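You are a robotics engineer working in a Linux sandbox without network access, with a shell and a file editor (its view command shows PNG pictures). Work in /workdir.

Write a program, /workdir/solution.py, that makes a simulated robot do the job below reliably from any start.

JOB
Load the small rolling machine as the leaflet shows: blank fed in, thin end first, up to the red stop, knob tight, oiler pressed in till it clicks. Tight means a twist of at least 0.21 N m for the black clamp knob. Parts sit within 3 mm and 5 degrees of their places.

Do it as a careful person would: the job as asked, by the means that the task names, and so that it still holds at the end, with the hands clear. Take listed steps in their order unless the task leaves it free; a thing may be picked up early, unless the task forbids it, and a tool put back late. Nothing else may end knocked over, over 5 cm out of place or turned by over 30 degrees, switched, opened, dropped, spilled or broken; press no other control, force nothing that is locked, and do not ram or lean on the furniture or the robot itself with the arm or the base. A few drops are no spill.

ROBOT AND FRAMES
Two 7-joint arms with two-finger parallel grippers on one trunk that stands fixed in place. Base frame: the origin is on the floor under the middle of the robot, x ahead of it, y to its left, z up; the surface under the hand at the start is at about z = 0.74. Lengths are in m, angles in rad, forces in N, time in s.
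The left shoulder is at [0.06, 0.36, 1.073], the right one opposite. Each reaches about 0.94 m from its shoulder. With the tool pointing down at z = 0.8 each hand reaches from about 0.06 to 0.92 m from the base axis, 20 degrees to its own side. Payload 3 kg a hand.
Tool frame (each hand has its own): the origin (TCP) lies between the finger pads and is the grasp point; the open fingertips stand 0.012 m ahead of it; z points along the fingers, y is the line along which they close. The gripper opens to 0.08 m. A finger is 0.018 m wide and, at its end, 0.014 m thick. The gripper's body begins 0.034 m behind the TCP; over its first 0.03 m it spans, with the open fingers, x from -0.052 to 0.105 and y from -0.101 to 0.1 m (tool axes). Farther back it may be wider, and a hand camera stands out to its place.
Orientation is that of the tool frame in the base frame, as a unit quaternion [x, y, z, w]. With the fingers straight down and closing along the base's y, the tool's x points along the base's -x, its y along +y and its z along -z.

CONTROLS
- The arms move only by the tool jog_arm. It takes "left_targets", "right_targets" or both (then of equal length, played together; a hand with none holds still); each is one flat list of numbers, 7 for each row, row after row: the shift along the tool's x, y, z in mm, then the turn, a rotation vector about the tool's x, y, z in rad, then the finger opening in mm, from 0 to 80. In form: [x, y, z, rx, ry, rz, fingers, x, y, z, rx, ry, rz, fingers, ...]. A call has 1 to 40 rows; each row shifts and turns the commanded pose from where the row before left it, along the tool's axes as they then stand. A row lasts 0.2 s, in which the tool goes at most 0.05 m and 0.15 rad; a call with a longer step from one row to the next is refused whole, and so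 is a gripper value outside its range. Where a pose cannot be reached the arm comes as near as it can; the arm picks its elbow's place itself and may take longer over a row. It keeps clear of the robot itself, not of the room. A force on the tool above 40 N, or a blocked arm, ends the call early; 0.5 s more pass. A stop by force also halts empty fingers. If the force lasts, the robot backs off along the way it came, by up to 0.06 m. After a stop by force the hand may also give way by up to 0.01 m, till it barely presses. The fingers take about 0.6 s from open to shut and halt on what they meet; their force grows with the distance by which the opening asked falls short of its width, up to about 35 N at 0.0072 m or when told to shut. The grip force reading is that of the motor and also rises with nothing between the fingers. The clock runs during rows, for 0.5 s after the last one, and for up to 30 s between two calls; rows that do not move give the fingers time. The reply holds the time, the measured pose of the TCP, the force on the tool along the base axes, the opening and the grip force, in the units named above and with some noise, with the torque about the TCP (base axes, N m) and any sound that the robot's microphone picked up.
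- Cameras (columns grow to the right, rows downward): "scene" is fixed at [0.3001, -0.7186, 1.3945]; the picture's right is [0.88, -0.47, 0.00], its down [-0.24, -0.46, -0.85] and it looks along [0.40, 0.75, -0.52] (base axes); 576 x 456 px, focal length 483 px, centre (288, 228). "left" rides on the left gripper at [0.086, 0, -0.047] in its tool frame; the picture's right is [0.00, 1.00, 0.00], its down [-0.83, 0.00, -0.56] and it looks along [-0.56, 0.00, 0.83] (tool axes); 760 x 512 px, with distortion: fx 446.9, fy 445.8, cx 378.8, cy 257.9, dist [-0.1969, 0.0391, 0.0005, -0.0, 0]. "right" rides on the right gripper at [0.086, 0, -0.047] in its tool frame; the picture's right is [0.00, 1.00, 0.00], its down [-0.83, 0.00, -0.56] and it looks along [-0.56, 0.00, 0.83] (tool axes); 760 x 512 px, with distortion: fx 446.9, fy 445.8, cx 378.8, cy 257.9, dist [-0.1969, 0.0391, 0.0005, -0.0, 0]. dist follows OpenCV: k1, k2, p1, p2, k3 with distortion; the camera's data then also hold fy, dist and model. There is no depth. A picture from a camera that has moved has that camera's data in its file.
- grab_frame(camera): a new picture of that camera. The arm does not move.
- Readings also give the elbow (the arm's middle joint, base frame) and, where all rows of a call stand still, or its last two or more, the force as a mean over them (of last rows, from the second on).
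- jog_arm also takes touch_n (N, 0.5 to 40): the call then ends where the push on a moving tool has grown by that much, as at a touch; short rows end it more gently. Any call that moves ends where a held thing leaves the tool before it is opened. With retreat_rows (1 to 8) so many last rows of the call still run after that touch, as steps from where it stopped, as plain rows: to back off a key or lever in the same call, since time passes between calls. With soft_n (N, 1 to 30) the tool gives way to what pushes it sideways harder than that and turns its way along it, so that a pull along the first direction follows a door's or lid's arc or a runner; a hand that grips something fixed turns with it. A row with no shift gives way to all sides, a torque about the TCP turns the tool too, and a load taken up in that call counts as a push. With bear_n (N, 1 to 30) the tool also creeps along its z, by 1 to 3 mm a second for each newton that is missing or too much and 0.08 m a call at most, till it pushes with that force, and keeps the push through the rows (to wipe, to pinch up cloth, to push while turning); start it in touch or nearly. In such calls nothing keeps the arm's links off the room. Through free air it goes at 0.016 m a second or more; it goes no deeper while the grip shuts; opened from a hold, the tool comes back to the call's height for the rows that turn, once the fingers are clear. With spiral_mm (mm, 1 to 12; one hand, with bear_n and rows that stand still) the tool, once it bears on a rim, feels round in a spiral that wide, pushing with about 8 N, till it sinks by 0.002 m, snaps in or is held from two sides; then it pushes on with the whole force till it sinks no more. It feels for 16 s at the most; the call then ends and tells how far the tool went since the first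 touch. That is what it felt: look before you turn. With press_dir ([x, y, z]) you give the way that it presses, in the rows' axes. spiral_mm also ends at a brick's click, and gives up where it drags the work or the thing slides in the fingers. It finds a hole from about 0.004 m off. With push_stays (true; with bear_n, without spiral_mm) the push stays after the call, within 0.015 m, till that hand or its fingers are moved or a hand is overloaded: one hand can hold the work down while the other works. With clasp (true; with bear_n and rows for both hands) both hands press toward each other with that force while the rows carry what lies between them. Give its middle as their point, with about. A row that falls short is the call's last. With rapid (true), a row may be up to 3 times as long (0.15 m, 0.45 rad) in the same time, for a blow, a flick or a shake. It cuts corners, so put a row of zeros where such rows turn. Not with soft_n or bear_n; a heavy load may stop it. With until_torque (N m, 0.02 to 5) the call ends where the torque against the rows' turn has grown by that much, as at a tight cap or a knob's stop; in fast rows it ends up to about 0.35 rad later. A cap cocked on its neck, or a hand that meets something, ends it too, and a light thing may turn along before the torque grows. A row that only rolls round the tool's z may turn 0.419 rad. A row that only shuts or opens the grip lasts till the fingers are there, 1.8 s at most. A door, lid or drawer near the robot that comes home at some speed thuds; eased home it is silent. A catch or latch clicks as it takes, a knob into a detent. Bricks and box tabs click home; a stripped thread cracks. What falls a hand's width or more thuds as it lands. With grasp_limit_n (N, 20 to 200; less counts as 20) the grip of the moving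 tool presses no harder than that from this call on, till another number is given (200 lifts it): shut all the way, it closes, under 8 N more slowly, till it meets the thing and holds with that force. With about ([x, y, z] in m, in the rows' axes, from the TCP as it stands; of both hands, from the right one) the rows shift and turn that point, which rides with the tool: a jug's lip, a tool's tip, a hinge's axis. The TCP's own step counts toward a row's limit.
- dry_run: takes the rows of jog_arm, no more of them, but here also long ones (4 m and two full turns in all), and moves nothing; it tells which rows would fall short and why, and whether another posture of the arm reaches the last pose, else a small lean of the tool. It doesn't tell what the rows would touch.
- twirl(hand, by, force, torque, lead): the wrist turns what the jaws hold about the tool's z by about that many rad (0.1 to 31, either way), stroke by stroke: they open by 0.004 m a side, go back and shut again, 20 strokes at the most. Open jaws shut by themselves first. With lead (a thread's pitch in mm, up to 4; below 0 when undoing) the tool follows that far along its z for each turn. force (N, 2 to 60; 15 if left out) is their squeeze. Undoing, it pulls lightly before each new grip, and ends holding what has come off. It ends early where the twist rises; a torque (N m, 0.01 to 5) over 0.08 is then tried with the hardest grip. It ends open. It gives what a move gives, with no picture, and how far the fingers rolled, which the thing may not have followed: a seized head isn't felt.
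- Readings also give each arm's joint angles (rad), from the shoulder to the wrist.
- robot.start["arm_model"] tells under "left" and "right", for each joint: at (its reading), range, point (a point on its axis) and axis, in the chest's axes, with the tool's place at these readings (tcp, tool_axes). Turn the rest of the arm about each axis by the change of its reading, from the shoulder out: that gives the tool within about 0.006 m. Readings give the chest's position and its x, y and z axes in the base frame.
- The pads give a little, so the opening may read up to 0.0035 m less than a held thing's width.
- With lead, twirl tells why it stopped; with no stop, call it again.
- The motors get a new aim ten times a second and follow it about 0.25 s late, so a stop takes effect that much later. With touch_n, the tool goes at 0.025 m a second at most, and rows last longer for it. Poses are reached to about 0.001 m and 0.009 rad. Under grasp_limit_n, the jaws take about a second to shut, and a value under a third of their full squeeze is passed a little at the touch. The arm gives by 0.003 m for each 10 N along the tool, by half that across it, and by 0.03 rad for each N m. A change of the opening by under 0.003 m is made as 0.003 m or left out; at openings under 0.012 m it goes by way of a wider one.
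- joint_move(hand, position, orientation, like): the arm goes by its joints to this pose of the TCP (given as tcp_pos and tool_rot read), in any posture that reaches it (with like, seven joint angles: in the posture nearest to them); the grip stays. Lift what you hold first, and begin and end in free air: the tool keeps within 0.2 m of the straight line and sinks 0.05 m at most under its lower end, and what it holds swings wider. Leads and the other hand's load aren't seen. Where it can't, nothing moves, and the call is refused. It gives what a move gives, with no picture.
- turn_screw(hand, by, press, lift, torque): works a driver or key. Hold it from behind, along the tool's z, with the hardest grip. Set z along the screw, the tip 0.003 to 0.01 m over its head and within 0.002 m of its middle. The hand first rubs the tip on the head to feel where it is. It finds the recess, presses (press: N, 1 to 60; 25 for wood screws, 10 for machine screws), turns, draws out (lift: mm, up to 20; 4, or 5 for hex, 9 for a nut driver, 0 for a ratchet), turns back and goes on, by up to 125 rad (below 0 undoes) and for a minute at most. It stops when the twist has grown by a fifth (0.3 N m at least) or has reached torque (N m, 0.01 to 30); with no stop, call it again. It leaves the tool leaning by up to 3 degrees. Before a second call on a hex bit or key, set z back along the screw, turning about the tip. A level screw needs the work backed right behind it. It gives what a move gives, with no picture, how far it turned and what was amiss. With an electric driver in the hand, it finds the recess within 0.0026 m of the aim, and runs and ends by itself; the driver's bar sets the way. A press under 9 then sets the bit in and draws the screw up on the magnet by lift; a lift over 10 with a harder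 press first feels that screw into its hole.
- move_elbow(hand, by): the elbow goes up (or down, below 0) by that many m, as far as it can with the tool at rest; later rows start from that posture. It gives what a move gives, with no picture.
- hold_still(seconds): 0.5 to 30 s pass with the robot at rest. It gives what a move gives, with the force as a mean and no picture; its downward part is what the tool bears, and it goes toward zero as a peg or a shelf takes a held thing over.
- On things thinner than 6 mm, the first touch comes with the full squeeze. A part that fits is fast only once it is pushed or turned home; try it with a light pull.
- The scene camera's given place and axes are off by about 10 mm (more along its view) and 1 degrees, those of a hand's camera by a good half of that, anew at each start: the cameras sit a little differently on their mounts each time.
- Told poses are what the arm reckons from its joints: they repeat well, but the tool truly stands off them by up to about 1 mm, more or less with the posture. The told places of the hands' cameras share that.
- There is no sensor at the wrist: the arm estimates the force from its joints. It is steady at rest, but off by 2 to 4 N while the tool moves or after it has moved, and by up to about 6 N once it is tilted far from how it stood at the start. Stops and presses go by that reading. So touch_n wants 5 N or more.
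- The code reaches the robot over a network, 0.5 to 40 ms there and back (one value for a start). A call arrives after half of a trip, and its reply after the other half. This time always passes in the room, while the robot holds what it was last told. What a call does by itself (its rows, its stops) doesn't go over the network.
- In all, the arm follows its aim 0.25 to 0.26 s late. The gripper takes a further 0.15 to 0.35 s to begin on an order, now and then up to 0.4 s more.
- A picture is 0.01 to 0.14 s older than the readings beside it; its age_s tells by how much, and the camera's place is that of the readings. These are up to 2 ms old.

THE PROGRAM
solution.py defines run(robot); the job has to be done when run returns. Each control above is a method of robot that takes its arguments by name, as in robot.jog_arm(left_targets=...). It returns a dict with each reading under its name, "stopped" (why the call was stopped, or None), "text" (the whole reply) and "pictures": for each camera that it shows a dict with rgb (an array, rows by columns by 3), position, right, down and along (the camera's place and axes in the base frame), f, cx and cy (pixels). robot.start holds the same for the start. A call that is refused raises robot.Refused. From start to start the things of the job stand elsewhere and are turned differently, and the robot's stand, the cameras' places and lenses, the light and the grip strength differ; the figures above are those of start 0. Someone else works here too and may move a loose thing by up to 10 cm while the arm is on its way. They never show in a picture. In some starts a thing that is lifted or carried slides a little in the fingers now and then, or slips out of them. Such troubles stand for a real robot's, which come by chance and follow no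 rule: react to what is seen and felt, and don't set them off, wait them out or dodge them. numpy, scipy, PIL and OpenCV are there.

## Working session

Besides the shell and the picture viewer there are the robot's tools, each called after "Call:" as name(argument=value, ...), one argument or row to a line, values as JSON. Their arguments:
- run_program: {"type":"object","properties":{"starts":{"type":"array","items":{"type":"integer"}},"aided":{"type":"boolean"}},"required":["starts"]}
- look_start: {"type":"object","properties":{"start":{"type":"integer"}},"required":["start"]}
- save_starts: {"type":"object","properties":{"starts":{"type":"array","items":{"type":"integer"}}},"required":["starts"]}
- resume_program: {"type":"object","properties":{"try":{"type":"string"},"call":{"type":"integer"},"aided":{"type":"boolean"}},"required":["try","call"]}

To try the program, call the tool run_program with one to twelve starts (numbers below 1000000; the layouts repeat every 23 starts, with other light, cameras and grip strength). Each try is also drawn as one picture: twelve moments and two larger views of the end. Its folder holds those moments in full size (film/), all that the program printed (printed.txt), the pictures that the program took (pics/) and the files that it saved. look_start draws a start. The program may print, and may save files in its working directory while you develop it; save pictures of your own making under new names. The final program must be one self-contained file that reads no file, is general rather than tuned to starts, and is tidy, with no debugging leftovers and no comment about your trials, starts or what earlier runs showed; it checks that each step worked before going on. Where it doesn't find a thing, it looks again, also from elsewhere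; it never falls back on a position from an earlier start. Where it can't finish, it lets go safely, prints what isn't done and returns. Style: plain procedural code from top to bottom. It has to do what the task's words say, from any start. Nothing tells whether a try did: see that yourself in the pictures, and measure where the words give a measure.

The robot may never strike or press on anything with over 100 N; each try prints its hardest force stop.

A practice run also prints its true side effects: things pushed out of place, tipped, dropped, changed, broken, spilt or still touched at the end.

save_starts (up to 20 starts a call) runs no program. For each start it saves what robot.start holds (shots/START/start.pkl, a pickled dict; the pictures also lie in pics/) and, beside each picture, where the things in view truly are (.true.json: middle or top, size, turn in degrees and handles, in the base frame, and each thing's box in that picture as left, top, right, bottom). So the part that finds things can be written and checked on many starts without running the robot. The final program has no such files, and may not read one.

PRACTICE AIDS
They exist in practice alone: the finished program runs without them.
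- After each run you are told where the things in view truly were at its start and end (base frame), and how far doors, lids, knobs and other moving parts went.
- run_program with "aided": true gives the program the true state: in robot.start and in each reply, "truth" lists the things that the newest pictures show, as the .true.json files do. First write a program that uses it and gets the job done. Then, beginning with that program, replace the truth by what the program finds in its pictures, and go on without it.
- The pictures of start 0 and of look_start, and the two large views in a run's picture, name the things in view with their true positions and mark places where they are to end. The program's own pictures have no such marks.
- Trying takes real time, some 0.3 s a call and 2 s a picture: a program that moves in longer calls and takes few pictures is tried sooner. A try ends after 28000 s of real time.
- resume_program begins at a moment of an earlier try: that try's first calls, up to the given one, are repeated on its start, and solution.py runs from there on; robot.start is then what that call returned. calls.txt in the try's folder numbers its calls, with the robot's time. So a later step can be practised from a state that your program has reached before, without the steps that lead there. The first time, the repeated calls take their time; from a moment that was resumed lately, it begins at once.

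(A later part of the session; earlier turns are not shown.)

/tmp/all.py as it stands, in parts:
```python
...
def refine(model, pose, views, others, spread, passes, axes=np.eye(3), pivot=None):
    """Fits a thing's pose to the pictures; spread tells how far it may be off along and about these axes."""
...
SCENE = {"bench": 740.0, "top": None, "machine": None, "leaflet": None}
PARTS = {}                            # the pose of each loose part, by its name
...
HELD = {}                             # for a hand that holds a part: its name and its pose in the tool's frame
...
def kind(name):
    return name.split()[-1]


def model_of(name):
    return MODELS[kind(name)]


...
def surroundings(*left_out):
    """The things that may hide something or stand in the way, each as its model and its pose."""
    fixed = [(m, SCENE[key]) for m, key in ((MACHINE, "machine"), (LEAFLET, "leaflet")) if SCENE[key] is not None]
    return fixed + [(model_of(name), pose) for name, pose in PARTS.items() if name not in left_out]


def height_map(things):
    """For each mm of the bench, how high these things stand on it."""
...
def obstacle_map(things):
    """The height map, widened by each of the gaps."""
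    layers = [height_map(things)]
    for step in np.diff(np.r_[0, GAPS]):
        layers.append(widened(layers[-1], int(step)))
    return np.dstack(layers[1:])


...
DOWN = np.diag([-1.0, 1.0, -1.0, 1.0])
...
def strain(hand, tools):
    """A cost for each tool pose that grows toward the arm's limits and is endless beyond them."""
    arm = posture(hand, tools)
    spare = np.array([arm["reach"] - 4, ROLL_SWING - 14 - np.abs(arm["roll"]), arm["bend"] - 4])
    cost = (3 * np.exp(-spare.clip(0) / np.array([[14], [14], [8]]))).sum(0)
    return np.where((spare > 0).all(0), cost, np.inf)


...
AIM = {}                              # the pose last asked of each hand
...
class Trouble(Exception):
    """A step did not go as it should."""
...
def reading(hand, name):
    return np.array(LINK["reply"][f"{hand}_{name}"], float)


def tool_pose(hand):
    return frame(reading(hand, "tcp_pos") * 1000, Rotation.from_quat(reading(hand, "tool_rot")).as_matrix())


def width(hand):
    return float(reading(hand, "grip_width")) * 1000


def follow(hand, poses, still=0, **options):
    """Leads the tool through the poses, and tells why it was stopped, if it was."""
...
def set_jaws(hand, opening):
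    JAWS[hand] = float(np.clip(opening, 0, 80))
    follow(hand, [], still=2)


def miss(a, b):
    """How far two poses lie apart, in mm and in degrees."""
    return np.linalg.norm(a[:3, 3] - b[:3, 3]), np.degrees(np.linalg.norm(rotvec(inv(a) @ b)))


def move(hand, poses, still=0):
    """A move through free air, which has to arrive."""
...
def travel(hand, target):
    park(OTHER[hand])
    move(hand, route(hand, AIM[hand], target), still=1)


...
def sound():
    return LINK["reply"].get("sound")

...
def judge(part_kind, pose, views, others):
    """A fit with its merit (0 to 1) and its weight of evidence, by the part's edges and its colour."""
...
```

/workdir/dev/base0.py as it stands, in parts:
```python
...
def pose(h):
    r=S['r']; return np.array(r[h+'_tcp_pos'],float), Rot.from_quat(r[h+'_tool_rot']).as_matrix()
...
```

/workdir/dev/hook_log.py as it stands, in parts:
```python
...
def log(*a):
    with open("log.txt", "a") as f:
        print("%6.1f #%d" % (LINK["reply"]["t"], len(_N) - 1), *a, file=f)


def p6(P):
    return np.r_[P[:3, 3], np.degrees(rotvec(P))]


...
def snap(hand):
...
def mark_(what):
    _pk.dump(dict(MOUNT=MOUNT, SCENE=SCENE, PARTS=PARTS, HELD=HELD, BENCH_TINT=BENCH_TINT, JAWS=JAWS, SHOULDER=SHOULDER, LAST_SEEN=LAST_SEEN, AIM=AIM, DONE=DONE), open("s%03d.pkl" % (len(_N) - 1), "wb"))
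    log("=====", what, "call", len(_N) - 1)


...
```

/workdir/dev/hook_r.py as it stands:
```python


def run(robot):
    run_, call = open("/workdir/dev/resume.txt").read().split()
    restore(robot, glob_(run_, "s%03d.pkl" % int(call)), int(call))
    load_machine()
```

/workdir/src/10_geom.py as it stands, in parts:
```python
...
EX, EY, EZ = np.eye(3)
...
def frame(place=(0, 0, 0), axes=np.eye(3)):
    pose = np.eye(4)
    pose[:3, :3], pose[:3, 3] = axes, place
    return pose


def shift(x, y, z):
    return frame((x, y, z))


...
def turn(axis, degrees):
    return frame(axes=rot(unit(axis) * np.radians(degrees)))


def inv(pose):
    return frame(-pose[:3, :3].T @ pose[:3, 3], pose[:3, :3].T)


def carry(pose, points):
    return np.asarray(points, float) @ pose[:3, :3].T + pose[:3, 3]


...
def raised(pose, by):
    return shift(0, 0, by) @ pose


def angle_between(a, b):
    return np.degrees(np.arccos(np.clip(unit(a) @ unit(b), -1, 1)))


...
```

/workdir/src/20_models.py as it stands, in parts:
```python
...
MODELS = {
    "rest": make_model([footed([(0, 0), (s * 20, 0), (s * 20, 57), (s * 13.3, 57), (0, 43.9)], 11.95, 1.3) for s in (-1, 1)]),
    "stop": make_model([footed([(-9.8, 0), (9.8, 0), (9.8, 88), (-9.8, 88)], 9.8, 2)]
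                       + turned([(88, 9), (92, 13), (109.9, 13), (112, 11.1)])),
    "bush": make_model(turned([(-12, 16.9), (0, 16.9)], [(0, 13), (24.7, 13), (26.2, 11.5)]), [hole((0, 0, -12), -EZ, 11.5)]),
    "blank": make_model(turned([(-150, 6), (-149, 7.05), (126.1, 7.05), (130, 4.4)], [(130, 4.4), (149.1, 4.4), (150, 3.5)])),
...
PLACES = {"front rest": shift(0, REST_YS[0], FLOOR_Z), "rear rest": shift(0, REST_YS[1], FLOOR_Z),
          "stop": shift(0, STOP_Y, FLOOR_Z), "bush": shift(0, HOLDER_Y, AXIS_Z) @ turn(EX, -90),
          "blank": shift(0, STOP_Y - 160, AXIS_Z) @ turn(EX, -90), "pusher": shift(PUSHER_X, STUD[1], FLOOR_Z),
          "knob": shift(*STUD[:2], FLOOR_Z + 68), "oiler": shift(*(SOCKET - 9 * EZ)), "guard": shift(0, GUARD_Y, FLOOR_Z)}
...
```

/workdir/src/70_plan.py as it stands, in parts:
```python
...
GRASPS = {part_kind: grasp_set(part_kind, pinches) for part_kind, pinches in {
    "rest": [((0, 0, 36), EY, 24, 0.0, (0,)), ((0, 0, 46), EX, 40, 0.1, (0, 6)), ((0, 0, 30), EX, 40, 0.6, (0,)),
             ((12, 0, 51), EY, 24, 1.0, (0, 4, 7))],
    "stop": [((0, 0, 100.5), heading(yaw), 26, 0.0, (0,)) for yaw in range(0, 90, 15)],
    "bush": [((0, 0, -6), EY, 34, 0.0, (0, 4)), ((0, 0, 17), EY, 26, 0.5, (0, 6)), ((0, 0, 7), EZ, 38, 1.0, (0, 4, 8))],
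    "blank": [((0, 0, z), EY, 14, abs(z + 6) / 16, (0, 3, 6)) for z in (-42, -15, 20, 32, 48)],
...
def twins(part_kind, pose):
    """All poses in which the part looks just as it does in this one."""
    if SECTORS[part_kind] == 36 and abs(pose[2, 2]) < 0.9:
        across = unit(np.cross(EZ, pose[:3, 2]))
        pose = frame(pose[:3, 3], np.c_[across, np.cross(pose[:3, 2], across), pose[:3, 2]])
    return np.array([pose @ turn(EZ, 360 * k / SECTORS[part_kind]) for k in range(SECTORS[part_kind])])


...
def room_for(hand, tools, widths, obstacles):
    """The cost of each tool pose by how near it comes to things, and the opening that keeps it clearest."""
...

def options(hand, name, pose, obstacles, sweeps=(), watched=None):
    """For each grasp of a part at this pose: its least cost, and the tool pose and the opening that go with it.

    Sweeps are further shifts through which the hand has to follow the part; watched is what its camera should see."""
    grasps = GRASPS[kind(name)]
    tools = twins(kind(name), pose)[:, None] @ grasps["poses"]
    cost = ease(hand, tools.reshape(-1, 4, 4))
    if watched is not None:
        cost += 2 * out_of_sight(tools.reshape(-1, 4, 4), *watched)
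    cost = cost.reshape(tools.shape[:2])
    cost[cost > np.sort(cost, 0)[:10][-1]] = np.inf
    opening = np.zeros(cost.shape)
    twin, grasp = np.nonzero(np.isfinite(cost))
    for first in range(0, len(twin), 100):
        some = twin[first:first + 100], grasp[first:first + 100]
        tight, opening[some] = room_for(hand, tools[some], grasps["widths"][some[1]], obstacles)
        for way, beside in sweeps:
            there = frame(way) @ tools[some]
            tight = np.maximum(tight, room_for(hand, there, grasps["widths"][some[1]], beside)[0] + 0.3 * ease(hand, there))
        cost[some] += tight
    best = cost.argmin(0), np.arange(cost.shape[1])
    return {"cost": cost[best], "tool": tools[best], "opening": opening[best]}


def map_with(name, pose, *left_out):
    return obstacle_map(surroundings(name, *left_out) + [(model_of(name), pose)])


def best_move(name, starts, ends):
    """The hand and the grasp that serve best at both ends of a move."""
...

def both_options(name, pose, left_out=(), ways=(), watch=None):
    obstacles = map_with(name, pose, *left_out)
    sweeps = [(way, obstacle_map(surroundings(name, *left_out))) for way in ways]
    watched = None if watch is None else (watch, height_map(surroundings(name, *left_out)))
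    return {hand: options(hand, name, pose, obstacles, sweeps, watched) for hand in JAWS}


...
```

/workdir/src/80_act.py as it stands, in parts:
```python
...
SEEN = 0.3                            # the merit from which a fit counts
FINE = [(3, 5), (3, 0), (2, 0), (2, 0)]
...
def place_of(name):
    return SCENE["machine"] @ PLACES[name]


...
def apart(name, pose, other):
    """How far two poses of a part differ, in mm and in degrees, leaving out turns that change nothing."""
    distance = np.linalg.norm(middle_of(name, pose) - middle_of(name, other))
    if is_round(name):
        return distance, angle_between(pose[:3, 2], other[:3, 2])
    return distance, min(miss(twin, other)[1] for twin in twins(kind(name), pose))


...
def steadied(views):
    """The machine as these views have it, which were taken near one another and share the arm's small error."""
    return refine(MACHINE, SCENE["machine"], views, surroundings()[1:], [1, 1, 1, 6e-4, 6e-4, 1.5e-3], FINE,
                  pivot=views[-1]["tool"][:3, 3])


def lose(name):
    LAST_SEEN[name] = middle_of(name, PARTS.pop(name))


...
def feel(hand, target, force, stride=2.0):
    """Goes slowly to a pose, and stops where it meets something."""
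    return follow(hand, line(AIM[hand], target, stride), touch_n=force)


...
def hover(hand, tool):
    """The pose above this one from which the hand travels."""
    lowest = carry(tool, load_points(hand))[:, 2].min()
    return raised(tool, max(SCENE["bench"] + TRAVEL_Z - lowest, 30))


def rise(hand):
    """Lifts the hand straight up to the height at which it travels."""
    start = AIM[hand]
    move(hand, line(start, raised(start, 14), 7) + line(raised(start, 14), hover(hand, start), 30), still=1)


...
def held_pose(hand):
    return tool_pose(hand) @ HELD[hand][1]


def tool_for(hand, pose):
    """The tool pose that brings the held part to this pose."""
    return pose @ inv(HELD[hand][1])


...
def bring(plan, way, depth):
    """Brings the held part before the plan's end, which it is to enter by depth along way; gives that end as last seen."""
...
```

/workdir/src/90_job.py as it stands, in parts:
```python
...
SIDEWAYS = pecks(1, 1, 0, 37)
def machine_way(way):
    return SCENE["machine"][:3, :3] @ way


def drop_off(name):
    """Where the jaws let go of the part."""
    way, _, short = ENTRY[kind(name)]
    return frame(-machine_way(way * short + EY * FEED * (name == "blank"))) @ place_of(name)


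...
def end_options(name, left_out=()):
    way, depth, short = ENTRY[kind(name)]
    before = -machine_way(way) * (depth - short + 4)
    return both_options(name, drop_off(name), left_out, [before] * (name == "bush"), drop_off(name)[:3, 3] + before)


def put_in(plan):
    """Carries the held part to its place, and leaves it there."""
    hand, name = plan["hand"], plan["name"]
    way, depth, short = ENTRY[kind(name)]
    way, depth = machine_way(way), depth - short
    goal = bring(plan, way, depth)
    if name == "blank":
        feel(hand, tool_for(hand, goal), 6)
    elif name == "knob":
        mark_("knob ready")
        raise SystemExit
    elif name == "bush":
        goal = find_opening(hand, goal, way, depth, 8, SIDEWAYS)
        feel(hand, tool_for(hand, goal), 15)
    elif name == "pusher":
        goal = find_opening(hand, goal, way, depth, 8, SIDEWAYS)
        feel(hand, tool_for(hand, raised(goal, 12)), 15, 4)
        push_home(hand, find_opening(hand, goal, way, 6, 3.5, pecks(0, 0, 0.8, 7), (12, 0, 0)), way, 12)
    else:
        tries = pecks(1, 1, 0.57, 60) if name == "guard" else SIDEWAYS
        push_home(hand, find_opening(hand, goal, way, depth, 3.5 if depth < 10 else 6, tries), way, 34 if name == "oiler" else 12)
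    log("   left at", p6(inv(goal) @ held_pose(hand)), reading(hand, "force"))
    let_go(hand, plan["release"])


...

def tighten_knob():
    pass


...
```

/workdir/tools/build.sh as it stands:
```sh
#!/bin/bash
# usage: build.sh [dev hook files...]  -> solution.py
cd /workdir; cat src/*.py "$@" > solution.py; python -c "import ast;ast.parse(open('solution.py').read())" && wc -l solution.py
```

View /workdir/start0/pics/000_scene.png

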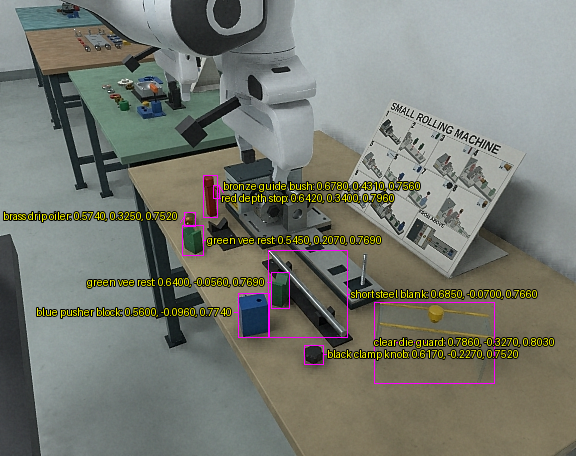

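```bash
cd /workdir && ls runs && ls runs/022* && tools/lg 021 | tail -40 && tools/lg 022 | tail -30
```

```text
002_start0
004_start19
005_start19
006_start4
007_start0
007_start1
007_start3
008_start13
008_start14
008_start15
008_start21
008_start22
008_start5
008_start7
008_start8
009_start17
010_start6
011_start6
012_start6
013_start6
014_start6
015_start6
016_start6
017_start6
018_start6
019_start6
020_start6
021_start6
022_start6
calls.txt
film
film.png
log.txt
pics
printed.txt
solution.py
 440.5 #224 grip [-0.06 -0.2 21.07] 164.9 [-0.7 1.1 0.5] [-0.03 -0.04 -0.01] 32.2 None
 448.6 #225 stroke [0.54 -0.5 20.07] -75.2 [1.2 -0.9 0.1] [0.19 0.09 -0.1] 32.2 None
 450.4 #226 open [0.24 -0.6 21.17] -75.2 [0.1 -0.5 -0.7] [0.18 0.01 0.01] 44.0 None
 459.9 #228 grip [-0.06 -0.2 20.07] 164.8 [-0.6 0.3 -1.6] [-0.1 0.01 0.] 32.2 None
 467.9 #229 stroke [0.04 -0.4 19.47] -75.3 [0.3 -0.1 -1.9] [0.08 -0.01 -0.11] 31.9 None
 469.8 #230 open [0.24 -0.2 20.37] -75.3 [-0.9 -0.6 0.3] [0.2 -0.07 0.01] 44.0 None
 479.2 #232 grip [-0.06 -0.2 19.57] 164.6 [-0.3 -0.8 0.] [0.09 0.04 -0.05] 32.2 None
 487.3 #233 stroke [0.24 -0.6 18.97] -75.0 [0.4 -1.6 -4.2] [0.1 0. -0.01] 32.2 None
 489.4 #234 open [0.04 -0.2 19.67] -75.6 [-1.2 0.1 -0.3] [0.13 -0.06 0.04] 44.0 None
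 498.8 #236 grip [-0.16 0.1 19.07] 164.7 [-1.3 -1.3 0.] [0.2 -0.05 -0.06] 32.2 None
 506.1 #237 stroke [0.34 -0.6 18.27] -75.4 [-0.3 -2.8 -2.] [0.13 0.04 -0.02] 32.2 None
 507.5 #238 open [0.14 0.4 19.37] -75.4 [-0.4 -0.4 0.4] [0.15 0.04 0.01] 44.0 None
 516.9 #240 grip [-0.16 -0.1 17.57] 164.6 [1. -0.2 0.1] [0.08 0.23 -0.1] 32.2 None
 525.8 #241 stroke [0.14 -0.5 17.07] -75.0 [0.4 -3.4 -3.] [0.25 0.1 0.04] 31.9 None
 527.8 #242 open [0.14 -0.7 17.87] -75.0 [0.3 -1.3 -0.5] [0.27 0.16 0.02] 44.0 None
 537.8 #244 grip [-0.16 -0.2 17.37] 165.1 [-1.2 0.9 -0.1] [-0.06 -0.14 0.03] 32.2 None
 541.2 #245 ~ jog_arm stopped in row 14 (right hand): the torque grew by the amount asked; the commanded pose is now the measured one []
 541.2 #245 stroke [0.24 0. 17.07] 67.2 [3.2 0.6 0.1] [0.12 -0.24 -0.34] 32.2 stopped in row 14 (right hand): the torque grew by the amount asked; the commanded pose is n
 541.2 #245 ===== seated call 245
 542.6 #246 more [0.24 0. 17.07] 64.0 [4. 0.4 -2.4] [0.22 0.53 0.03] 32.2 None
 543.9 #247 more [-0.26 -0.7 16.87] 60.0 [-3. -0.9 2.6] [0.17 -0.14 0.44] 32.2 None
 545.2 #248 more [0.34 0.1 16.77] 56.1 [4.3 1.2 0.9] [-0.2 -0.12 0.26] 32.2 None
 546.5 #249 more [0.24 0.1 16.77] 52.1 [-2.1 -0.5 2.3] [0.32 0.16 0.66] 32.2 None
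 547.8 #250 more [0.24 0. 16.67] 48.2 [-1. 0. 1.3] [0.23 -0.12 0.55] 32.5 None
 549.1 #251 more [-0.26 -0.4 16.87] 43.8 [-3.7 -1.9 1.5] [0.53 0.36 0.11] 32.5 None
 550.4 #252 more [0.44 -0.2 16.57] 39.9 [3.3 -0.1 0.9] [0.48 0.47 0.03] 32.2 None
 551.8 #253 more [-0.16 -0.3 16.67] 35.7 [-4.5 -1.1 1.] [0.38 -0.09 0.42] 32.2 None
 553.1 #254 open [-0.16 -0.3 16.67] 35.3 [-0.1 -0.7 -0.5] [0.2 0.02 -0.02] 44.3 None
 553.1 #254 [{'name': 'black clamp knob', 'centre': [0.808, -0.258, 0.836], 'size': [0.033, 0.033, 0.024], 'yaw': 60.0, 'tilt': 0, 'foot_top_z': [0.824, 0.848]}]
 557.5 #256 grip [0.14 -0.2 16.57] 60.3 [-1.3 2.1 0.9] [-0.24 -0.53 0.13] 32.2 None
 563.8 #257 ~ jog_arm stopped in row 16 (right hand): the torque grew by the amount asked; the commanded pose is now the measured one []
 563.8 #257 stroke 0.5 [0.34 -0.1 16.67] 30.7 [-1.7 -0.9 1.1] [0.68 0.02 0.03] 32.2 stopped in row 16 (right hand): the torque grew by the amount asked; the commanded pos
 564.9 #258 open [0.34 -0.1 16.57] 31.3 [-1.2 -0.2 -0.1] [0.25 -0.09 0.] 44.0 None
 564.9 #258 [(58.0, [0.808, -0.258, 0.836])]
 568.5 #260 grip [-0.16 -0.7 16.77] 60.3 [0.7 1.6 0.3] [-0.15 -0.39 0.11] 31.9 None
 575.8 #261 stroke 0.7 [0.14 -0.2 16.77] 21.6 [1.3 -0.4 -1.] [0.08 0.08 0.52] 32.2 None
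 577.1 #262 open [0.04 -0.2 16.77] 20.4 [0.7 0.7 -0.8] [-0.01 0.1 -0.01] 44.3 None
 577.1 #262 [(56.0, [0.808, -0.258, 0.836])]
 581.3 #264 grip [0.04 -0.4 17.17] 60.3 [0.9 -0.6 -1.3] [-0.05 -0.32 0.2] 32.2 None
 588.2 #265 stroke 0.9 [-0.66 -0.5 17.17] 21.4 [-0.8 -1.3 -0.7] [0.29 0.27 0.26] 31.9 None
 589.5 #266 open [-0.66 -0.5 17.17] 20.3 [-0.2 -0.5 -0.1] [0.2 0.16 0.01] 44.0 None
 589.5 #266 [(54.0, [0.808, -0.258, 0.836])]
 593.4 #268 grip [-0.06 -0.6 17.07] 60.2 [5.5 -0.1 -0.8] [-0.06 -0.29 -0.14] 32.2 None
 599.5 #269 stroke 1.2 [-0.36 -0.4 17.17] 21.4 [0.6 0. 0.1] [-0.08 0.03 0.55] 32.2 None
 600.6 #270 open [-0.36 -0.3 17.17] 20.4 [-0.3 0.7 -1.] [0.07 0.09 0.08] 44.0 None
 600.6 #270 [(52.0, [0.808, -0.258, 0.836])]
 613.2 #271 ~ twirl fingers rolled: 0.017 | strokes: 2 | stopped: the twist at the wrist rose to the torque asked for ['fingers rolled', 'strokes']
 613.2 #271 twirl [-0.16 -0.3 17.17] 19.7 [0.6 -0.8 -0.4] [0.3 0.11 0.12] 49.3 the twist at the wrist rose to the torque asked for
```

```bash
cd /workdir && awk '/^def run\(robot\)/{n++} n>=2' runs/021*/solution.py | tail -60; awk '/^def run\(robot\)/{n++} n>=2' runs/020*/solution.py | tail -50; tools/lg 020 | tail -40; tools/lg 021 | head -24
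```

```text
def run(robot):
    restore(robot, glob_("020", "s207.pkl"), 222)
    hand = "right"
    AIM[hand] = tool_pose(hand)
    def tell(tag):
        log(tag, p6(inv(place_of("knob")) @ tool_pose(hand))[:3], "%.1f" % np.degrees(lean_and_yaw(tool_pose(hand))[1]), reading(hand, "force"), reading(hand, "torque"), width(hand), LINK["reply"]["stopped"])
    JAWS[hand] = 44
    c = tool_pose(hand)[:3, 3].copy()
    def at(yaw, z): return shift(c[0], c[1], z) @ turn(EZ, yaw) @ DOWN
    z = c[2] - 1; yaw = np.degrees(lean_and_yaw(tool_pose(hand))[1])
    for k in range(8):
        move(hand, [at(a, z) for a in np.linspace(yaw, 165, 38)[1:]], still=1)
        set_jaws(hand, 0); tell("grip")
        st = follow(hand, [at(a, z) for a in np.linspace(165, -75, 33)[1:]], still=2, until_torque=0.45)
        tell("stroke")
        yaw = np.degrees(lean_and_yaw(tool_pose(hand))[1]); yaw = yaw + 360 * (yaw < -100)
        z -= (165 - yaw) / 360 * 1.25
        if st: break
        set_jaws(hand, 44); tell("open")
    mark_("seated")
    for k in range(8):
        yaw -= 4
        follow(hand, [at(yaw, z)], still=3); tell("more")
    set_jaws(hand, 44); tell("open")
def run(robot):
    restore(robot, glob_("019", "s182.pkl"), 194)
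    hand = "right"
    AIM[hand] = tool_pose(hand)
    def tell(tag):
        log(tag, p6(inv(place_of("knob")) @ tool_pose(hand))[:3], "%.1f" % np.degrees(lean_and_yaw(tool_pose(hand))[1]), reading(hand, "force"), reading(hand, "torque"), width(hand), LINK["reply"]["stopped"])
    del HELD[hand]
    JAWS[hand] = 0
    follow(hand, [], still=2); tell("a")
    c = tool_pose(hand)[:3, 3].copy()
    def at(yaw, z): return shift(c[0], c[1], z) @ turn(EZ, yaw) @ DOWN
    z = c[2]; yaw = np.degrees(lean_and_yaw(tool_pose(hand))[1])
    for k in range(12):
        set_jaws(hand, 44)
        follow(hand, [at(a, z) for a in np.linspace(yaw, 165, 33)[1:]], still=1)
        set_jaws(hand, 0); tell("grip")
        st = follow(hand, [at(a, z - (165 - a) / 360 * 1.25) for a in np.linspace(165, -75, 33)[1:]], still=2, until_torque=0.25)
        tell("stroke")
        yaw = np.degrees(lean_and_yaw(tool_pose(hand))[1]); yaw = yaw + 360 * (yaw < -100)
        z -= (165 - yaw) / 360 * 1.25
        if st: break
    mark_("seated")
    for k in range(14):
        yaw -= 4
        follow(hand, [at(yaw, z)], still=3); tell("more")
    set_jaws(hand, 44); tell("open")
 355.7 #195 a [0.04 0.2 24.47] -74.7 [-0.9 3.7 1.] [0.03 -0.06 -0.02] 32.5 None
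 365.4 #198 grip [0.54 -0.5 24.07] 164.9 [0.2 3.2 -1.9] [-0.02 -0.19 0.05] 32.5 None
 372.8 #199 stroke [0.04 0.1 23.27] -75.5 [-0.5 2.5 0.] [0.4 0.05 0.06] 32.5 None
 383.0 #202 grip [-0.06 -0.1 24.17] 164.9 [0. 0.4 -0.1] [0.32 0. -0.04] 32.5 None
 390.4 #203 stroke [0.24 -0.4 23.47] -75.6 [0.6 3.8 -0.4] [0.03 -0.23 -0.08] 32.5 None
 400.6 #206 grip [0.04 -0.3 24.27] 164.8 [0. 3.1 0.4] [0.06 0.07 -0.1] 32.2 None
 411.0 #207 ~ jog_arm stopped in row 32 (right hand): the torque grew by the amount asked; the commanded pose is now the measured one []
 411.0 #207 stroke [0.14 -0.1 23.27] -65.5 [-0.2 0.3 -1.4] [0.25 0.13 0.13] 32.2 stopped in row 32 (right hand): the torque grew by the amount asked; the commanded pose i
 411.0 #207 ===== seated call 207
 412.3 #208 more [0.14 -0.1 23.27] -69.6 [-1. 0.9 1.7] [0.07 0.02 0.09] 32.2 None
 413.6 #209 more [0.14 -0.1 23.27] -73.5 [0.2 1.1 3.] [0. 0.04 0.14] 32.2 None
 415.0 #210 more [0.14 -0.1 23.27] -77.2 [1.1 -0.9 2.3] [0.21 0.07 0.1] 32.2 None
 416.3 #211 more [0.14 -0.1 23.27] -81.5 [-1. 0.9 1.8] [0.07 -0.05 0.09] 32.2 None
 417.6 #212 more [0.14 -0.1 23.27] -85.7 [-1.3 0.2 2.5] [0.13 -0.09 0.09] 32.2 None
 418.9 #213 more [0.14 -0.1 23.27] -89.5 [0.4 0.3 2.4] [0.08 0.08 0.04] 32.2 None
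 420.2 #214 more [0.14 -0.1 23.17] -93.5 [-0.3 0.8 2.] [0.04 0.04 -0.01] 32.2 None
 421.5 #215 more [0.14 -0.1 23.17] -97.5 [0.4 -0.5 3.6] [0.1 0.09 0.01] 32.2 None
 422.9 #216 more [0.14 -0.1 23.17] -101.4 [0. -0.1 2.9] [0.12 0.07 -0.05] 32.2 None
 424.2 #217 more [0.14 -0.1 23.17] -105.5 [0.3 0.2 3.7] [0.11 0.1 -0.03] 32.2 None
 425.5 #218 more [0.14 -0.1 23.17] -109.7 [1.5 -0.9 2.] [0.18 0.17 -0.05] 32.2 None
 426.8 #219 more [0.14 -0.1 23.17] -113.7 [-0.3 -0.7 3.] [0.27 -0.02 -0.03] 32.2 None
 428.1 #220 more [0.14 -0.1 23.17] -117.3 [-1.4 0.7 3.1] [0.16 -0.05 -0.01] 32.2 None
 429.4 #221 more [0.14 -0.1 23.07] -121.4 [-0.9 0.4 3.1] [0.21 0.01 0.09] 32.2 None
 430.5 #222 open [0.14 -0.2 22.17] -121.4 [-0.1 0.4 -1.3] [0.11 0.06 0.07] 44.3 None
 440.5 #224 grip [-0.06 -0.2 21.07] 164.9 [-0.7 1.1 0.5] [-0.03 -0.04 -0.01] 32.2 None
 448.6 #225 stroke [0.54 -0.5 20.07] -75.2 [1.2 -0.9 0.1] [0.19 0.09 -0.1] 32.2 None
 450.4 #226 open [0.24 -0.6 21.17] -75.2 [0.1 -0.5 -0.7] [0.18 0.01 0.01] 44.0 None
 459.9 #228 grip [-0.06 -0.2 20.07] 164.8 [-0.6 0.3 -1.6] [-0.1 0.01 0.] 32.2 None
 467.9 #229 stroke [0.04 -0.4 19.47] -75.3 [0.3 -0.1 -1.9] [0.08 -0.01 -0.11] 31.9 None
 469.8 #230 open [0.24 -0.2 20.37] -75.3 [-0.9 -0.6 0.3] [0.2 -0.07 0.01] 44.0 None
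 479.2 #232 grip [-0.06 -0.2 19.57] 164.6 [-0.3 -0.8 0.] [0.09 0.04 -0.05] 32.2 None
 487.3 #233 stroke [0.24 -0.6 18.97] -75.0 [0.4 -1.6 -4.2] [0.1 0. -0.01] 32.2 None
 489.4 #234 open [0.04 -0.2 19.67] -75.6 [-1.2 0.1 -0.3] [0.13 -0.06 0.04] 44.0 None
 498.8 #236 grip [-0.16 0.1 19.07] 164.7 [-1.3 -1.3 0.] [0.2 -0.05 -0.06] 32.2 None
 506.1 #237 stroke [0.34 -0.6 18.27] -75.4 [-0.3 -2.8 -2.] [0.13 0.04 -0.02] 32.2 None
 507.5 #238 open [0.14 0.4 19.37] -75.4 [-0.4 -0.4 0.4] [0.15 0.04 0.01] 44.0 None
 516.9 #240 grip [-0.16 -0.1 17.57] 164.6 [1. -0.2 0.1] [0.08 0.23 -0.1] 32.2 None
 525.8 #241 stroke [0.14 -0.5 17.07] -75.0 [0.4 -3.4 -3.] [0.25 0.1 0.04] 31.9 None
 527.8 #242 open [0.14 -0.7 17.87] -75.0 [0.3 -1.3 -0.5] [0.27 0.16 0.02] 44.0 None
 537.8 #244 grip [-0.16 -0.2 17.37] 165.1 [-1.2 0.9 -0.1] [-0.06 -0.14 0.03] 32.2 None
 541.2 #245 ~ jog_arm stopped in row 14 (right hand): the torque grew by the amount asked; the commanded pose is now the measured one []
 541.2 #245 stroke [0.24 0. 17.07] 67.2 [3.2 0.6 0.1] [0.12 -0.24 -0.34] 32.2 stopped in row 14 (right hand): the torque grew by the amount asked; the commanded pose is n
 541.2 #245 ===== seated call 245
 542.6 #246 more [0.24 0. 17.07] 64.0 [4. 0.4 -2.4] [0.22 0.53 0.03] 32.2 None
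 543.9 #247 more [-0.26 -0.7 16.87] 60.0 [-3. -0.9 2.6] [0.17 -0.14 0.44] 32.2 None
 545.2 #248 more [0.34 0.1 16.77] 56.1 [4.3 1.2 0.9] [-0.2 -0.12 0.26] 32.2 None
 546.5 #249 more [0.24 0.1 16.77] 52.1 [-2.1 -0.5 2.3] [0.32 0.16 0.66] 32.2 None
 547.8 #250 more [0.24 0. 16.67] 48.2 [-1. 0. 1.3] [0.23 -0.12 0.55] 32.5 None
```

```bash
cd /workdir && python - <<'EOF'
import re
p='src/70_plan.py';s=open(p).read()
s=s.replace('''def options(hand, name, pose, obstacles, sweeps=(), watched=None):
    """For each grasp of a part at this pose: its least cost, and the tool pose and the opening that go with it.

    Sweeps are further shifts through which the hand has to follow the part; watched is what its camera should see."""
    grasps = GRASPS[kind(name)]
    tools = twins(kind(name), pose)[:, None] @ grasps["poses"]
''','''def options(hand, name, poses, obstacles, sweeps=(), watched=None):
    """For each grasp of a part at any of these poses: its least cost, and the tool pose and the opening that go with it.

    Sweeps are further moves through which the hand has to follow the part; watched is what its camera should see."""
    grasps = GRASPS[kind(name)]
    tools = poses[:, None] @ grasps["poses"]
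''')
s=s.replace('''        for way, beside in sweeps:
            there = frame(way) @ tools[some]
''','''        for change, beside in sweeps:
            there = change @ tools[some]
''')
s=s.replace('''def map_with(name, pose, *left_out):
    return obstacle_map(surroundings(name, *left_out) + [(model_of(name), pose)])


''','')
s=s.replace('''def both_options(name, pose, left_out=(), ways=(), watch=None):
    obstacles = map_with(name, pose, *left_out)
    sweeps = [(way, obstacle_map(surroundings(name, *left_out))) for way in ways]
    watched = None if watch is None else (watch, height_map(surroundings(name, *left_out)))
    return {hand: options(hand, name, pose, obstacles, sweeps, watched) for hand in JAWS}
''','''def both_options(name, pose, left_out=(), changes=(), watch=None, any_turn=False):
    others = surroundings(name, *left_out)
    poses = spun(pose, pose[:3, 3], range(0, 360, 10)) if any_turn else twins(kind(name), pose)
    obstacles = obstacle_map(others + [(model_of(name), pose)])
    sweeps = list(zip(changes, [obstacle_map(others)] * len(changes))) if len(changes) else []
    watched = None if watch is None else (watch, height_map(others))
    return {hand: options(hand, name, poses, obstacles, sweeps, watched) for hand in JAWS}
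''')
open(p,'w').write(s)

p='src/10_geom.py';s=open(p).read()
s=s.replace('''def angle_between(a, b):''','''def spun(pose, centre, angles):
    """The pose turned by each of these angles about the vertical through the centre."""
    return np.array([frame(centre) @ turn(EZ, angle) @ frame(-centre) @ pose for angle in angles])


def angle_between(a, b):''')
open(p,'w').write(s)

p='src/90_job.py';s=open(p).read()
s=s.replace('''    before = -machine_way(way) * (depth - short + 4)
    return both_options(name, drop_off(name), left_out, [before] * (name == "bush"), drop_off(name)[:3, 3] + before)
''','''    end, before = drop_off(name), -machine_way(way) * (depth - short + 4)
    changes = {"bush": [frame(before)], "knob": spun(np.eye(4), end[:3, 3], (-50, 50))}.get(name, ())
    return both_options(name, end, left_out, changes, end[:3, 3] + before, name == "knob")


def widest_stroke(hand, tool, centre):
    """The longest clockwise turn, up to 210 degrees, that the hand can make about the stud, as tool poses."""
    tools = spun(tool, centre, np.arange(720, 0, -7.5))
    tight = room_for(hand, tools, np.full(len(tools), 33.0), obstacle_map(surroundings("knob")))[0]
    runs = ndimage.label((strain(hand, tools) < 2.5) & np.isfinite(tight))[0]
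    stroke = tools[runs == np.bincount(runs, minlength=2)[1:].argmax() + 1]
    return stroke[max(len(stroke) - 29, 0) // 2:][:29]


def start_thread(plan):
    """Sets the held knob on the stud and turns it, till a light pull shows that the thread has caught."""
    hand = plan["hand"]
    stroke = widest_stroke(hand, tool_for(hand, plan["end"]), plan["end"][:3, 3])
    if len(stroke) < 5:
        raise Trouble("the hand cannot turn the knob as it holds it")
    for u, v, _ in SIDEWAYS[:5]:
        goal = shift(u, v, 0) @ bring({**plan, "end": stroke[0] @ HELD[hand][1]}, -EZ, 0)
        move(hand, [tool_for(hand, raised(goal, 3))])
        stopped = feel(hand, tool_for(hand, raised(goal, -3)), 6, 1.5)
        log("   on stud", bool(stopped), p6(inv(goal) @ held_pose(hand)), reading(hand, "force"), len(stroke))
        follow(hand, spun(AIM[hand], goal[:3, 3], -7.5 * np.arange(1, len(stroke))), until_torque=0.5)
        low = tool_pose(hand)
        log("   turned", p6(inv(goal) @ held_pose(hand)), reading(hand, "force"), sound())
        stopped = feel(hand, raised(low, 4), 7, 2)
        log("   pull", bool(stopped), p6(inv(goal) @ held_pose(hand)), reading(hand, "force"), sound())
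        if tool_pose(hand)[2, 3] - low[2, 3] < 2.8 and reading(hand, "force")[2] < -2:
            follow(hand, [low])
            return
    raise Trouble("the knob's thread does not catch")
''')
s=s.replace('''    goal = bring(plan, way, depth)
    if name == "blank":
        feel(hand, tool_for(hand, goal), 6)
    elif name == "knob":
        mark_("knob ready")
        raise SystemExit
''','''    goal = plan["end"] if name == "knob" else bring(plan, way, depth)
    if name == "knob":
        start_thread(plan)
    elif name == "blank":
        feel(hand, tool_for(hand, goal), 6)
''')
s=s.replace('''def tighten_knob():
    pass
''','''def watch_knob(hand):
    """Fits the knob on its stud to a new picture; gives its height over its seat, and the machine as seen there."""
    view = snap(hand)
    machine = steadied([view])
    seat = machine @ PLACES["knob"]
    height = (inv(place_of("knob")) @ PARTS["knob"])[2, 3]
    others = surroundings("knob")
    fits = [judge("knob", refine(MODELS["knob"], raised(seat, height) @ turn(EZ, yaw), [view], others,
                                 [0.5, 0.5, 2, 1e-3, 1e-3, 0.2], FINE), [view], others) for yaw in (0, 15, 30, 45)]
    fit = max(fits, key=lambda f: f["merit"])
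    log("   knob", "%.2f" % fit["merit"], p6(inv(seat) @ fit["pose"]))
    if fit["merit"] < SEEN:
        lose("knob")
        raise Trouble("the knob is not on its stud")
    PARTS["knob"] = SCENE["machine"] @ inv(machine) @ fit["pose"]
    return (inv(seat) @ fit["pose"])[2, 3], machine


def tighten_knob():
    """Turns the knob stroke by stroke, till it is down on the pusher and no longer follows the fingers."""
    centre = carry(place_of("knob"), (0, 0, 20))
    strokes = [(hand, widest_stroke(hand, frame(centre) @ DOWN @ turn(EY, lean), centre), abs(lean))
               for hand in JAWS for lean in (0, 10, -10, 20, -20, 30, -30)]
    hand, stroke, _ = max(strokes, key=lambda s: len(s[1]) - s[2] / 3)
    log("   strokes", hand, len(stroke), _)
    if len(stroke) < 5:
        raise Trouble("no hand can turn the knob")
    JAWS[hand] = 48.0
    travel(hand, hover(hand, stroke[0]))
    height, machine = watch_knob(hand)
    stroke = machine @ inv(SCENE["machine"]) @ stroke
    if feel(hand, stroke[0], 9, 4.5):
        raise Trouble("the fingers met something on their way to the knob")
    height, idle = watch_knob(hand)[0], 0
    for _ in range(80):
        rows = len(stroke) - 1 if height > 1.5 else 12 if len(stroke) > 12 and not idle else 4
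        before = PARTS["knob"]
        set_jaws(hand, 0)
        stopped = follow(hand, stroke[1:rows + 1], until_torque=0.4)
        log("   stroke", rows, bool(stopped), reading(hand, "force"), reading(hand, "torque"), width(hand), reading(hand, "grip_force"), sound())
        set_jaws(hand, 48)
        reached = int(np.argmin([miss(pose, tool_pose(hand))[1] for pose in stroke]))
        move(hand, stroke[reached::-1], still=1)
        height = watch_knob(hand)[0]
        idle = idle + 1 if height < 1.2 and apart("knob", PARTS["knob"], before)[1] < 10 else 0
        if idle == 2:
            mark_("tight")
            return rise(hand)
    raise Trouble("the knob does not get tight")
''')
open(p,'w').write(s)
EOF
grep -n "map_with" src/*.py tools/*.py; echo "017 169" > dev/resume.txt; tools/build.sh dev/hook_log.py dev/hook_r.py
```

```text
1916 solution.py
```

Call:
resume_program(
  try="runs/017_start6",
  call=169,
)

```text
start 6: the program ran to its end; ended at 793 s after 277 calls; force stops 4, the hardest at 49 N; side effects: drip oiler is still touched; picture: runs/023_start6/film.png
truly, at the start (base frame, m): green vee rest middle [0.573, -0.009, 0.769], turned 11.0 degrees; green vee rest middle [0.534, 0.13, 0.769], turned -75.0 degrees; red depth stop middle [0.571, 0.181, 0.796], turned -93.0 degrees; bronze guide bush middle [0.597, -0.141, 0.756], turned -30.0 degrees; short steel blank middle [0.685, -0.22, 0.766], turned -90.0 degrees; blue pusher block middle [0.611, -0.401, 0.774], turned 21.0 degrees; clear die guard middle [0.775, -0.489, 0.803], turned -51.0 degrees; black clamp knob middle [0.574, -0.246, 0.752], turned 99.0 degrees; brass drip oiler middle [0.576, -0.314, 0.752], turned 73.0 degrees
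truly, at the end (base frame, m): green vee rest middle [0.785, -0.101, 0.785], turned 90.0 degrees; green vee rest middle [0.785, -0.197, 0.785], turned -90.0 degrees; red depth stop middle [0.785, 0.088, 0.812], turned -89.0 degrees; bronze guide bush middle [0.785, -0.013, 0.81], turned -90.0 degrees; short steel blank middle [0.785, -0.072, 0.81], turned -90.0 degrees; blue pusher block middle [0.796, -0.249, 0.79], turned -90.0 degrees; clear die guard middle [0.775, -0.489, 0.803], turned -51.0 degrees; black clamp knob middle [0.808, -0.258, 0.836], turned -179.0 degrees; brass drip oiler middle [0.785, -0.007, 0.865], turned 171.0 degrees; leaflet middle [1.072, -0.199, 0.873], turned -97.0 degrees
knob: the right hand did not arrive (stopped in row 3 (right hand): the force on the tool passed its limit at 48 N (the readings are from after the stop); the commanded pose is now the measured one)
knob: the right hand did not arrive (stopped in row 5 (right hand): the force on the tool passed its limit at 49 N (the readings are from after the stop); the commanded pose is now the measured one)
knob: the right hand did not arrive (stopped in row 5 (right hand): the force on the tool passed its limit at 40 N (the readings are from after the stop); the commanded pose is now the measured one)
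knob: the knob has slipped out of the fingers
oiler: the oiler has not seated
oiler: the oiler has not seated
oiler: the oiler has not seated
oiler: the oiler has not seated
oiler: the oiler has not seated
oiler: the oiler has not seated
```

```bash
cd /workdir && tools/lg 023 "" 200 | head -130
```

```text
 318.8 #169 ===== knob call 169
 318.8 #169 plan knob right direct 2.7 detour inf
 325.5 #171 again knob 0.65 [574.19 -246.03 741.02 -0.01 0. 8.43] [0.38 1.84]
 325.5 #171 review oiler 0.57 [0.5 0.4]
 327.1 #173 again knob 0.61 [574.38 -245.95 740.62 -0.02 0. 8.49] [0.45 0.06]
 330.0 #176 down None [-0.11 -0.07 0.02 0.25 -0.02 0.11] [0.9 -0.2 -0.9]
 331.3 #177 grip 32.5 33 38.3 [1. -0.2 -0.9]
 338.1 #180 in hand knob 0.63 0.65 [1.03 0.48 -0.22 0.01 0. -0.09] [1.37 0.51 -0.41 0. 0.24 -0.05]
 338.1 #180 machine [0.96 -0.82 1.13] [-0.01 0.01 -0.04]
 338.1 #180 off [42.69 0.15]
 339.9 #182 in hand knob 0.66 0.67 [0.26 0.02 -0.23 -0.01 0.01 -0.18] [0.36 0.02 -0.24 -0.01 0.29 -0.15]
 339.9 #182 machine [1.07 -0.94 1.03] [-0. 0.03 -0.03]
 339.9 #182 off [1.03 0.17]
 342.4 #184 on stud True [0.17 0.32 -0.3 0.16 0.06 0.] [0.2 0.1 -0.3] 29
 348.5 #185 turned [-0.88 -2.4 -1.19 0.08 0.21 150.12] [-6.5 3.7 1.5] None
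 349.6 #186 pull True [-0.88 -2.4 -1.09 0.08 0.21 150.12] [-0.9 2.3 -1.4] None
 350.8 #187 ~ jog_arm stops so far: 1, the hardest at 48 N | stopped in row 3 (right hand): the force on the tool passed its limit at 48 N (the readings are from after the stop); the commanded pose is
 350.8 #187 TROUBLE the right hand did not arrive (stopped in row 3 (right hand): the force on the tool passed its limit at 48 N (the readings are from after the stop); the commanded pose is now the m
 350.8 #187 ===== knob call 187
 352.2 #188 ~ jog_arm stops so far: 2, the hardest at 49 N | stopped in row 5 (right hand): the force on the tool passed its limit at 49 N (the readings are from after the stop); the commanded pose is
 352.2 #188 TROUBLE the right hand did not arrive (stopped in row 5 (right hand): the force on the tool passed its limit at 49 N (the readings are from after the stop); the commanded pose is now the m
 352.2 #188 ===== knob call 188
 353.6 #189 ~ jog_arm stops so far: 3, the hardest at 49 N | stopped in row 5 (right hand): the force on the tool passed its limit at 40 N (the readings are from after the stop); the commanded pose is
 353.6 #189 TROUBLE the right hand did not arrive (stopped in row 5 (right hand): the force on the tool passed its limit at 40 N (the readings are from after the stop); the commanded pose is now the m
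 353.6 #189 ===== knob call 189
 355.1 #190 ~ jog_arm stops so far: 4, the hardest at 49 N | stopped in row 5 (right hand): the force on the tool passed its limit at 40 N (the readings are from after the stop); the commanded pose is
 355.1 #190 TROUBLE the knob has slipped out of the fingers
 355.1 #190 ===== knob call 190
 357.8 #191 ~ jog_arm stops so far: 4, the hardest at 49 N ['stops so far']
 360.8 #193 ~ jog_arm stops so far: 4, the hardest at 49 N ['stops so far']
 363.8 #195 ~ jog_arm stops so far: 4, the hardest at 49 N ['stops so far']
 366.8 #197 ~ jog_arm stops so far: 4, the hardest at 49 N ['stops so far']
 366.8 #198 review guard 0.44 [0.4 0.1]
 366.8 #198 review oiler 0.67 [0.4 0.1]
 366.8 #198 find knob 0.62 209 [807.81 -257.37 830.88 0.19 0.65 -25.44]
 366.8 #198 ===== finish knob call 198
 366.8 #198 strokes right 29 0
 377.1 #199 ~ jog_arm stops so far: 4, the hardest at 49 N ['stops so far']
 377.1 #200 knob 0.62 [-0.05 -0.04 6.3 -0. -0. 34.18]
 380.1 #201 ~ jog_arm stops so far: 4, the hardest at 49 N ['stops so far']
 380.1 #202 knob 0.66 [0.08 -0.13 6.85 -0. -0. 33.93]
 381.5 #203 ~ jog_arm stops so far: 4, the hardest at 49 N ['stops so far']
 387.6 #204 ~ jog_arm stops so far: 4, the hardest at 49 N ['stops so far']
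 387.6 #204 stroke 28 False [-3.3 0.7 1.] [0.11 0.04 -0.04] 32.2 39.3 None
 388.9 #205 ~ jog_arm stops so far: 4, the hardest at 49 N ['stops so far']
 395.4 #206 ~ jog_arm stops so far: 4, the hardest at 49 N ['stops so far']
 395.4 #207 knob 0.65 [-0. -0.1 6.08 -0. -0. 3.4]
 397.4 #208 ~ jog_arm stops so far: 4, the hardest at 49 N ['stops so far']
 403.5 #209 ~ jog_arm stops so far: 4, the hardest at 49 N ['stops so far']
 403.5 #209 stroke 28 False [-2.6 1.3 -0.5] [0.03 -0.04 0.09] 32.2 39.1 None
 404.8 #210 ~ jog_arm stops so far: 4, the hardest at 49 N ['stops so far']
 411.4 #211 ~ jog_arm stops so far: 4, the hardest at 49 N ['stops so far']
 411.4 #212 knob 0.69 [0.09 -0.09 5.4 -0. -0. 33.2]
 413.3 #213 ~ jog_arm stops so far: 4, the hardest at 49 N ['stops so far']
 419.5 #214 ~ jog_arm stops so far: 4, the hardest at 49 N ['stops so far']
 419.5 #214 stroke 28 False [-3.4 1.8 0.] [0.1 0. -0.13] 32.2 38.8 None
 420.6 #215 ~ jog_arm stops so far: 4, the hardest at 49 N ['stops so far']
 427.1 #216 ~ jog_arm stops so far: 4, the hardest at 49 N ['stops so far']
 427.1 #217 knob 0.65 [0.04 -0.08 4.64 -0. -0. 2.85]
 428.7 #218 ~ jog_arm stops so far: 4, the hardest at 49 N ['stops so far']
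 434.9 #219 ~ jog_arm stops so far: 4, the hardest at 49 N ['stops so far']
 434.9 #219 stroke 28 False [-3. -0.4 -0.7] [0.23 0.09 -0.02] 32.2 38.8 None
 436.2 #220 ~ jog_arm stops so far: 4, the hardest at 49 N ['stops so far']
 442.8 #221 ~ jog_arm stops so far: 4, the hardest at 49 N ['stops so far']
 442.8 #222 knob 0.62 [0.13 -0.14 3.95 0.01 -0. 32.98]
 444.0 #223 ~ jog_arm stops so far: 4, the hardest at 49 N ['stops so far']
 450.1 #224 ~ jog_arm stops so far: 4, the hardest at 49 N ['stops so far']
 450.1 #224 stroke 28 False [-2.4 2. -1.1] [0.14 0.09 -0.03] 32.2 39.2 None
 451.4 #225 ~ jog_arm stops so far: 4, the hardest at 49 N ['stops so far']
 457.9 #226 ~ jog_arm stops so far: 4, the hardest at 49 N ['stops so far']
 457.9 #227 knob 0.65 [0.05 -0.13 3.21 -0. -0. 2.74]
 459.9 #228 ~ jog_arm stops so far: 4, the hardest at 49 N ['stops so far']
 466.8 #229 ~ jog_arm stops so far: 4, the hardest at 49 N ['stops so far']
 466.8 #229 stroke 28 False [-3.7 1.1 -0.7] [0.09 -0.06 -0.05] 32.2 38.7 None
 468.6 #230 ~ jog_arm stops so far: 4, the hardest at 49 N ['stops so far']
 475.1 #231 ~ jog_arm stops so far: 4, the hardest at 49 N ['stops so far']
 475.1 #232 knob 0.65 [0.09 -0.08 2.49 -0. -0. 32.44]
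 477.0 #233 ~ jog_arm stops so far: 4, the hardest at 49 N ['stops so far']
 483.1 #234 ~ jog_arm stops so far: 4, the hardest at 49 N ['stops so far']
 483.1 #234 stroke 28 False [-5.4 0.2 0.8] [0.17 -0.18 -0.04] 32.2 38.7 None
 484.9 #235 ~ jog_arm stops so far: 4, the hardest at 49 N ['stops so far']
 491.4 #236 ~ jog_arm stops so far: 4, the hardest at 49 N ['stops so far']
 491.4 #237 knob 0.70 [0.06 -0.11 1.74 -0. -0. 2.41]
 493.3 #238 ~ jog_arm stops so far: 4, the hardest at 49 N ['stops so far']
 499.4 #239 ~ jog_arm stops so far: 4, the hardest at 49 N ['stops so far']
 499.4 #239 stroke 28 False [-5.3 0.9 -0.2] [0.08 -0.01 0.04] 32.2 38.9 None
 501.2 #240 ~ jog_arm stops so far: 4, the hardest at 49 N ['stops so far']
 507.7 #241 ~ jog_arm stops so far: 4, the hardest at 49 N ['stops so far']
 507.7 #242 knob 0.66 [0.19 -0.12 1.11 -0. -0.01 32.55]
 509.7 #243 ~ jog_arm stops so far: 4, the hardest at 49 N ['stops so far']
 512.6 #244 ~ jog_arm stops so far: 4, the hardest at 49 N ['stops so far']
 512.6 #244 stroke 12 False [-3.6 -1.2 0.7] [0.22 -0.01 0.05] 32.2 38.5 None
 513.7 #245 ~ jog_arm stops so far: 4, the hardest at 49 N ['stops so far']
 517.1 #246 ~ jog_arm stops so far: 4, the hardest at 49 N ['stops so far']
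 517.1 #247 knob 0.69 [0.05 -0.1 0.68 0.01 -0. 2.45]
 519.0 #248 ~ jog_arm stops so far: 4, the hardest at 49 N ['stops so far']
 522.8 #249 ~ jog_arm stops so far: 4, the hardest at 49 N ['stops so far']
 522.8 #249 stroke 12 False [-4.9 0.4 0.1] [0.11 0.01 0.02] 32.2 38.7 None
 524.7 #250 ~ jog_arm stops so far: 4, the hardest at 49 N ['stops so far']
 528.0 #251 ~ jog_arm stops so far: 4, the hardest at 49 N ['stops so far']
 528.0 #252 knob 0.66 [0.08 -0.1 0.39 0. -0. 32.76]
 530.0 #253 ~ jog_arm stops so far: 4, the hardest at 49 N ['stops so far']
 532.9 #254 ~ jog_arm stops so far: 4, the hardest at 49 N ['stops so far']
 532.9 #254 stroke 12 False [-4.4 -1.5 -0.7] [0.26 -0.01 -0.13] 32.2 38.2 None
 534.4 #255 ~ jog_arm stops so far: 4, the hardest at 49 N ['stops so far']
 537.7 #256 ~ jog_arm stops so far: 4, the hardest at 49 N ['stops so far']
 537.7 #257 knob 0.68 [-0.09 -0.08 0.3 -0. -0.01 1.76]
 539.8 #258 ~ jog_arm stops so far: 4, the hardest at 49 N ['stops so far']
 541.4 #259 ~ jog_arm stops so far: 4, the hardest at 49 N | stopped in row 4 (right hand): the torque grew by the amount asked; the commanded pose is now the measured one ['stops so far']
 541.4 #259 stroke 12 True [-1.8 -0.3 -0.3] [0.39 -0.21 -0.1] 32.2 38.9 None
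 542.7 #260 ~ jog_arm stops so far: 4, the hardest at 49 N ['stops so far']
 544.2 #261 ~ jog_arm stops so far: 4, the hardest at 49 N ['stops so far']
 544.2 #262 knob 0.68 [0.07 -0.08 -0.04 0. -0. 37.67]
 546.2 #263 ~ jog_arm stops so far: 4, the hardest at 49 N ['stops so far']
 547.2 #264 ~ jog_arm stops so far: 4, the hardest at 49 N | stopped in row 3 (right hand): the torque grew by the amount asked; the commanded pose is now the measured one ['stops so far']
 547.2 #264 stroke 12 True [2.4 0.3 -0.7] [0.14 -0.08 -0.18] 32.2 38.9 None
 548.5 #265 ~ jog_arm stops so far: 4, the hardest at 49 N ['stops so far']
 549.6 #266 ~ jog_arm stops so far: 4, the hardest at 49 N ['stops so far']
 549.6 #267 knob 0.68 [0.13 -0.11 0.02 0. -0. 35.49]
 551.1 #268 ~ jog_arm stops so far: 4, the hardest at 49 N ['stops so far']
 552.0 #269 ~ jog_arm stops so far: 4, the hardest at 49 N | stopped in row 3 (right hand): the torque grew by the amount asked; the commanded pose is now the measured one ['stops so far']
 552.0 #269 stroke 4 True [0.4 1. 1.] [-0.2 0.06 -0.29] 31.9 38.6 None
 553.1 #270 ~ jog_arm stops so far: 4, the hardest at 49 N ['stops so far']
 554.0 #271 ~ jog_arm stops so far: 4, the hardest at 49 N ['stops so far']
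 554.0 #272 knob 0.68 [0.04 -0.09 -0.06 -0.01 -0.01 30.69]
 554.0 #272 ===== tight call 272
 555.8 #273 ~ jog_arm stops so far: 4, the hardest at 49 N ['stops so far']
 555.8 #273 ===== oiler call 273
 555.8 #273 plan oiler right direct 7.6 detour inf
 561.4 #274 ~ jog_arm stops so far: 4, the hardest at 49 N ['stops so far']
```

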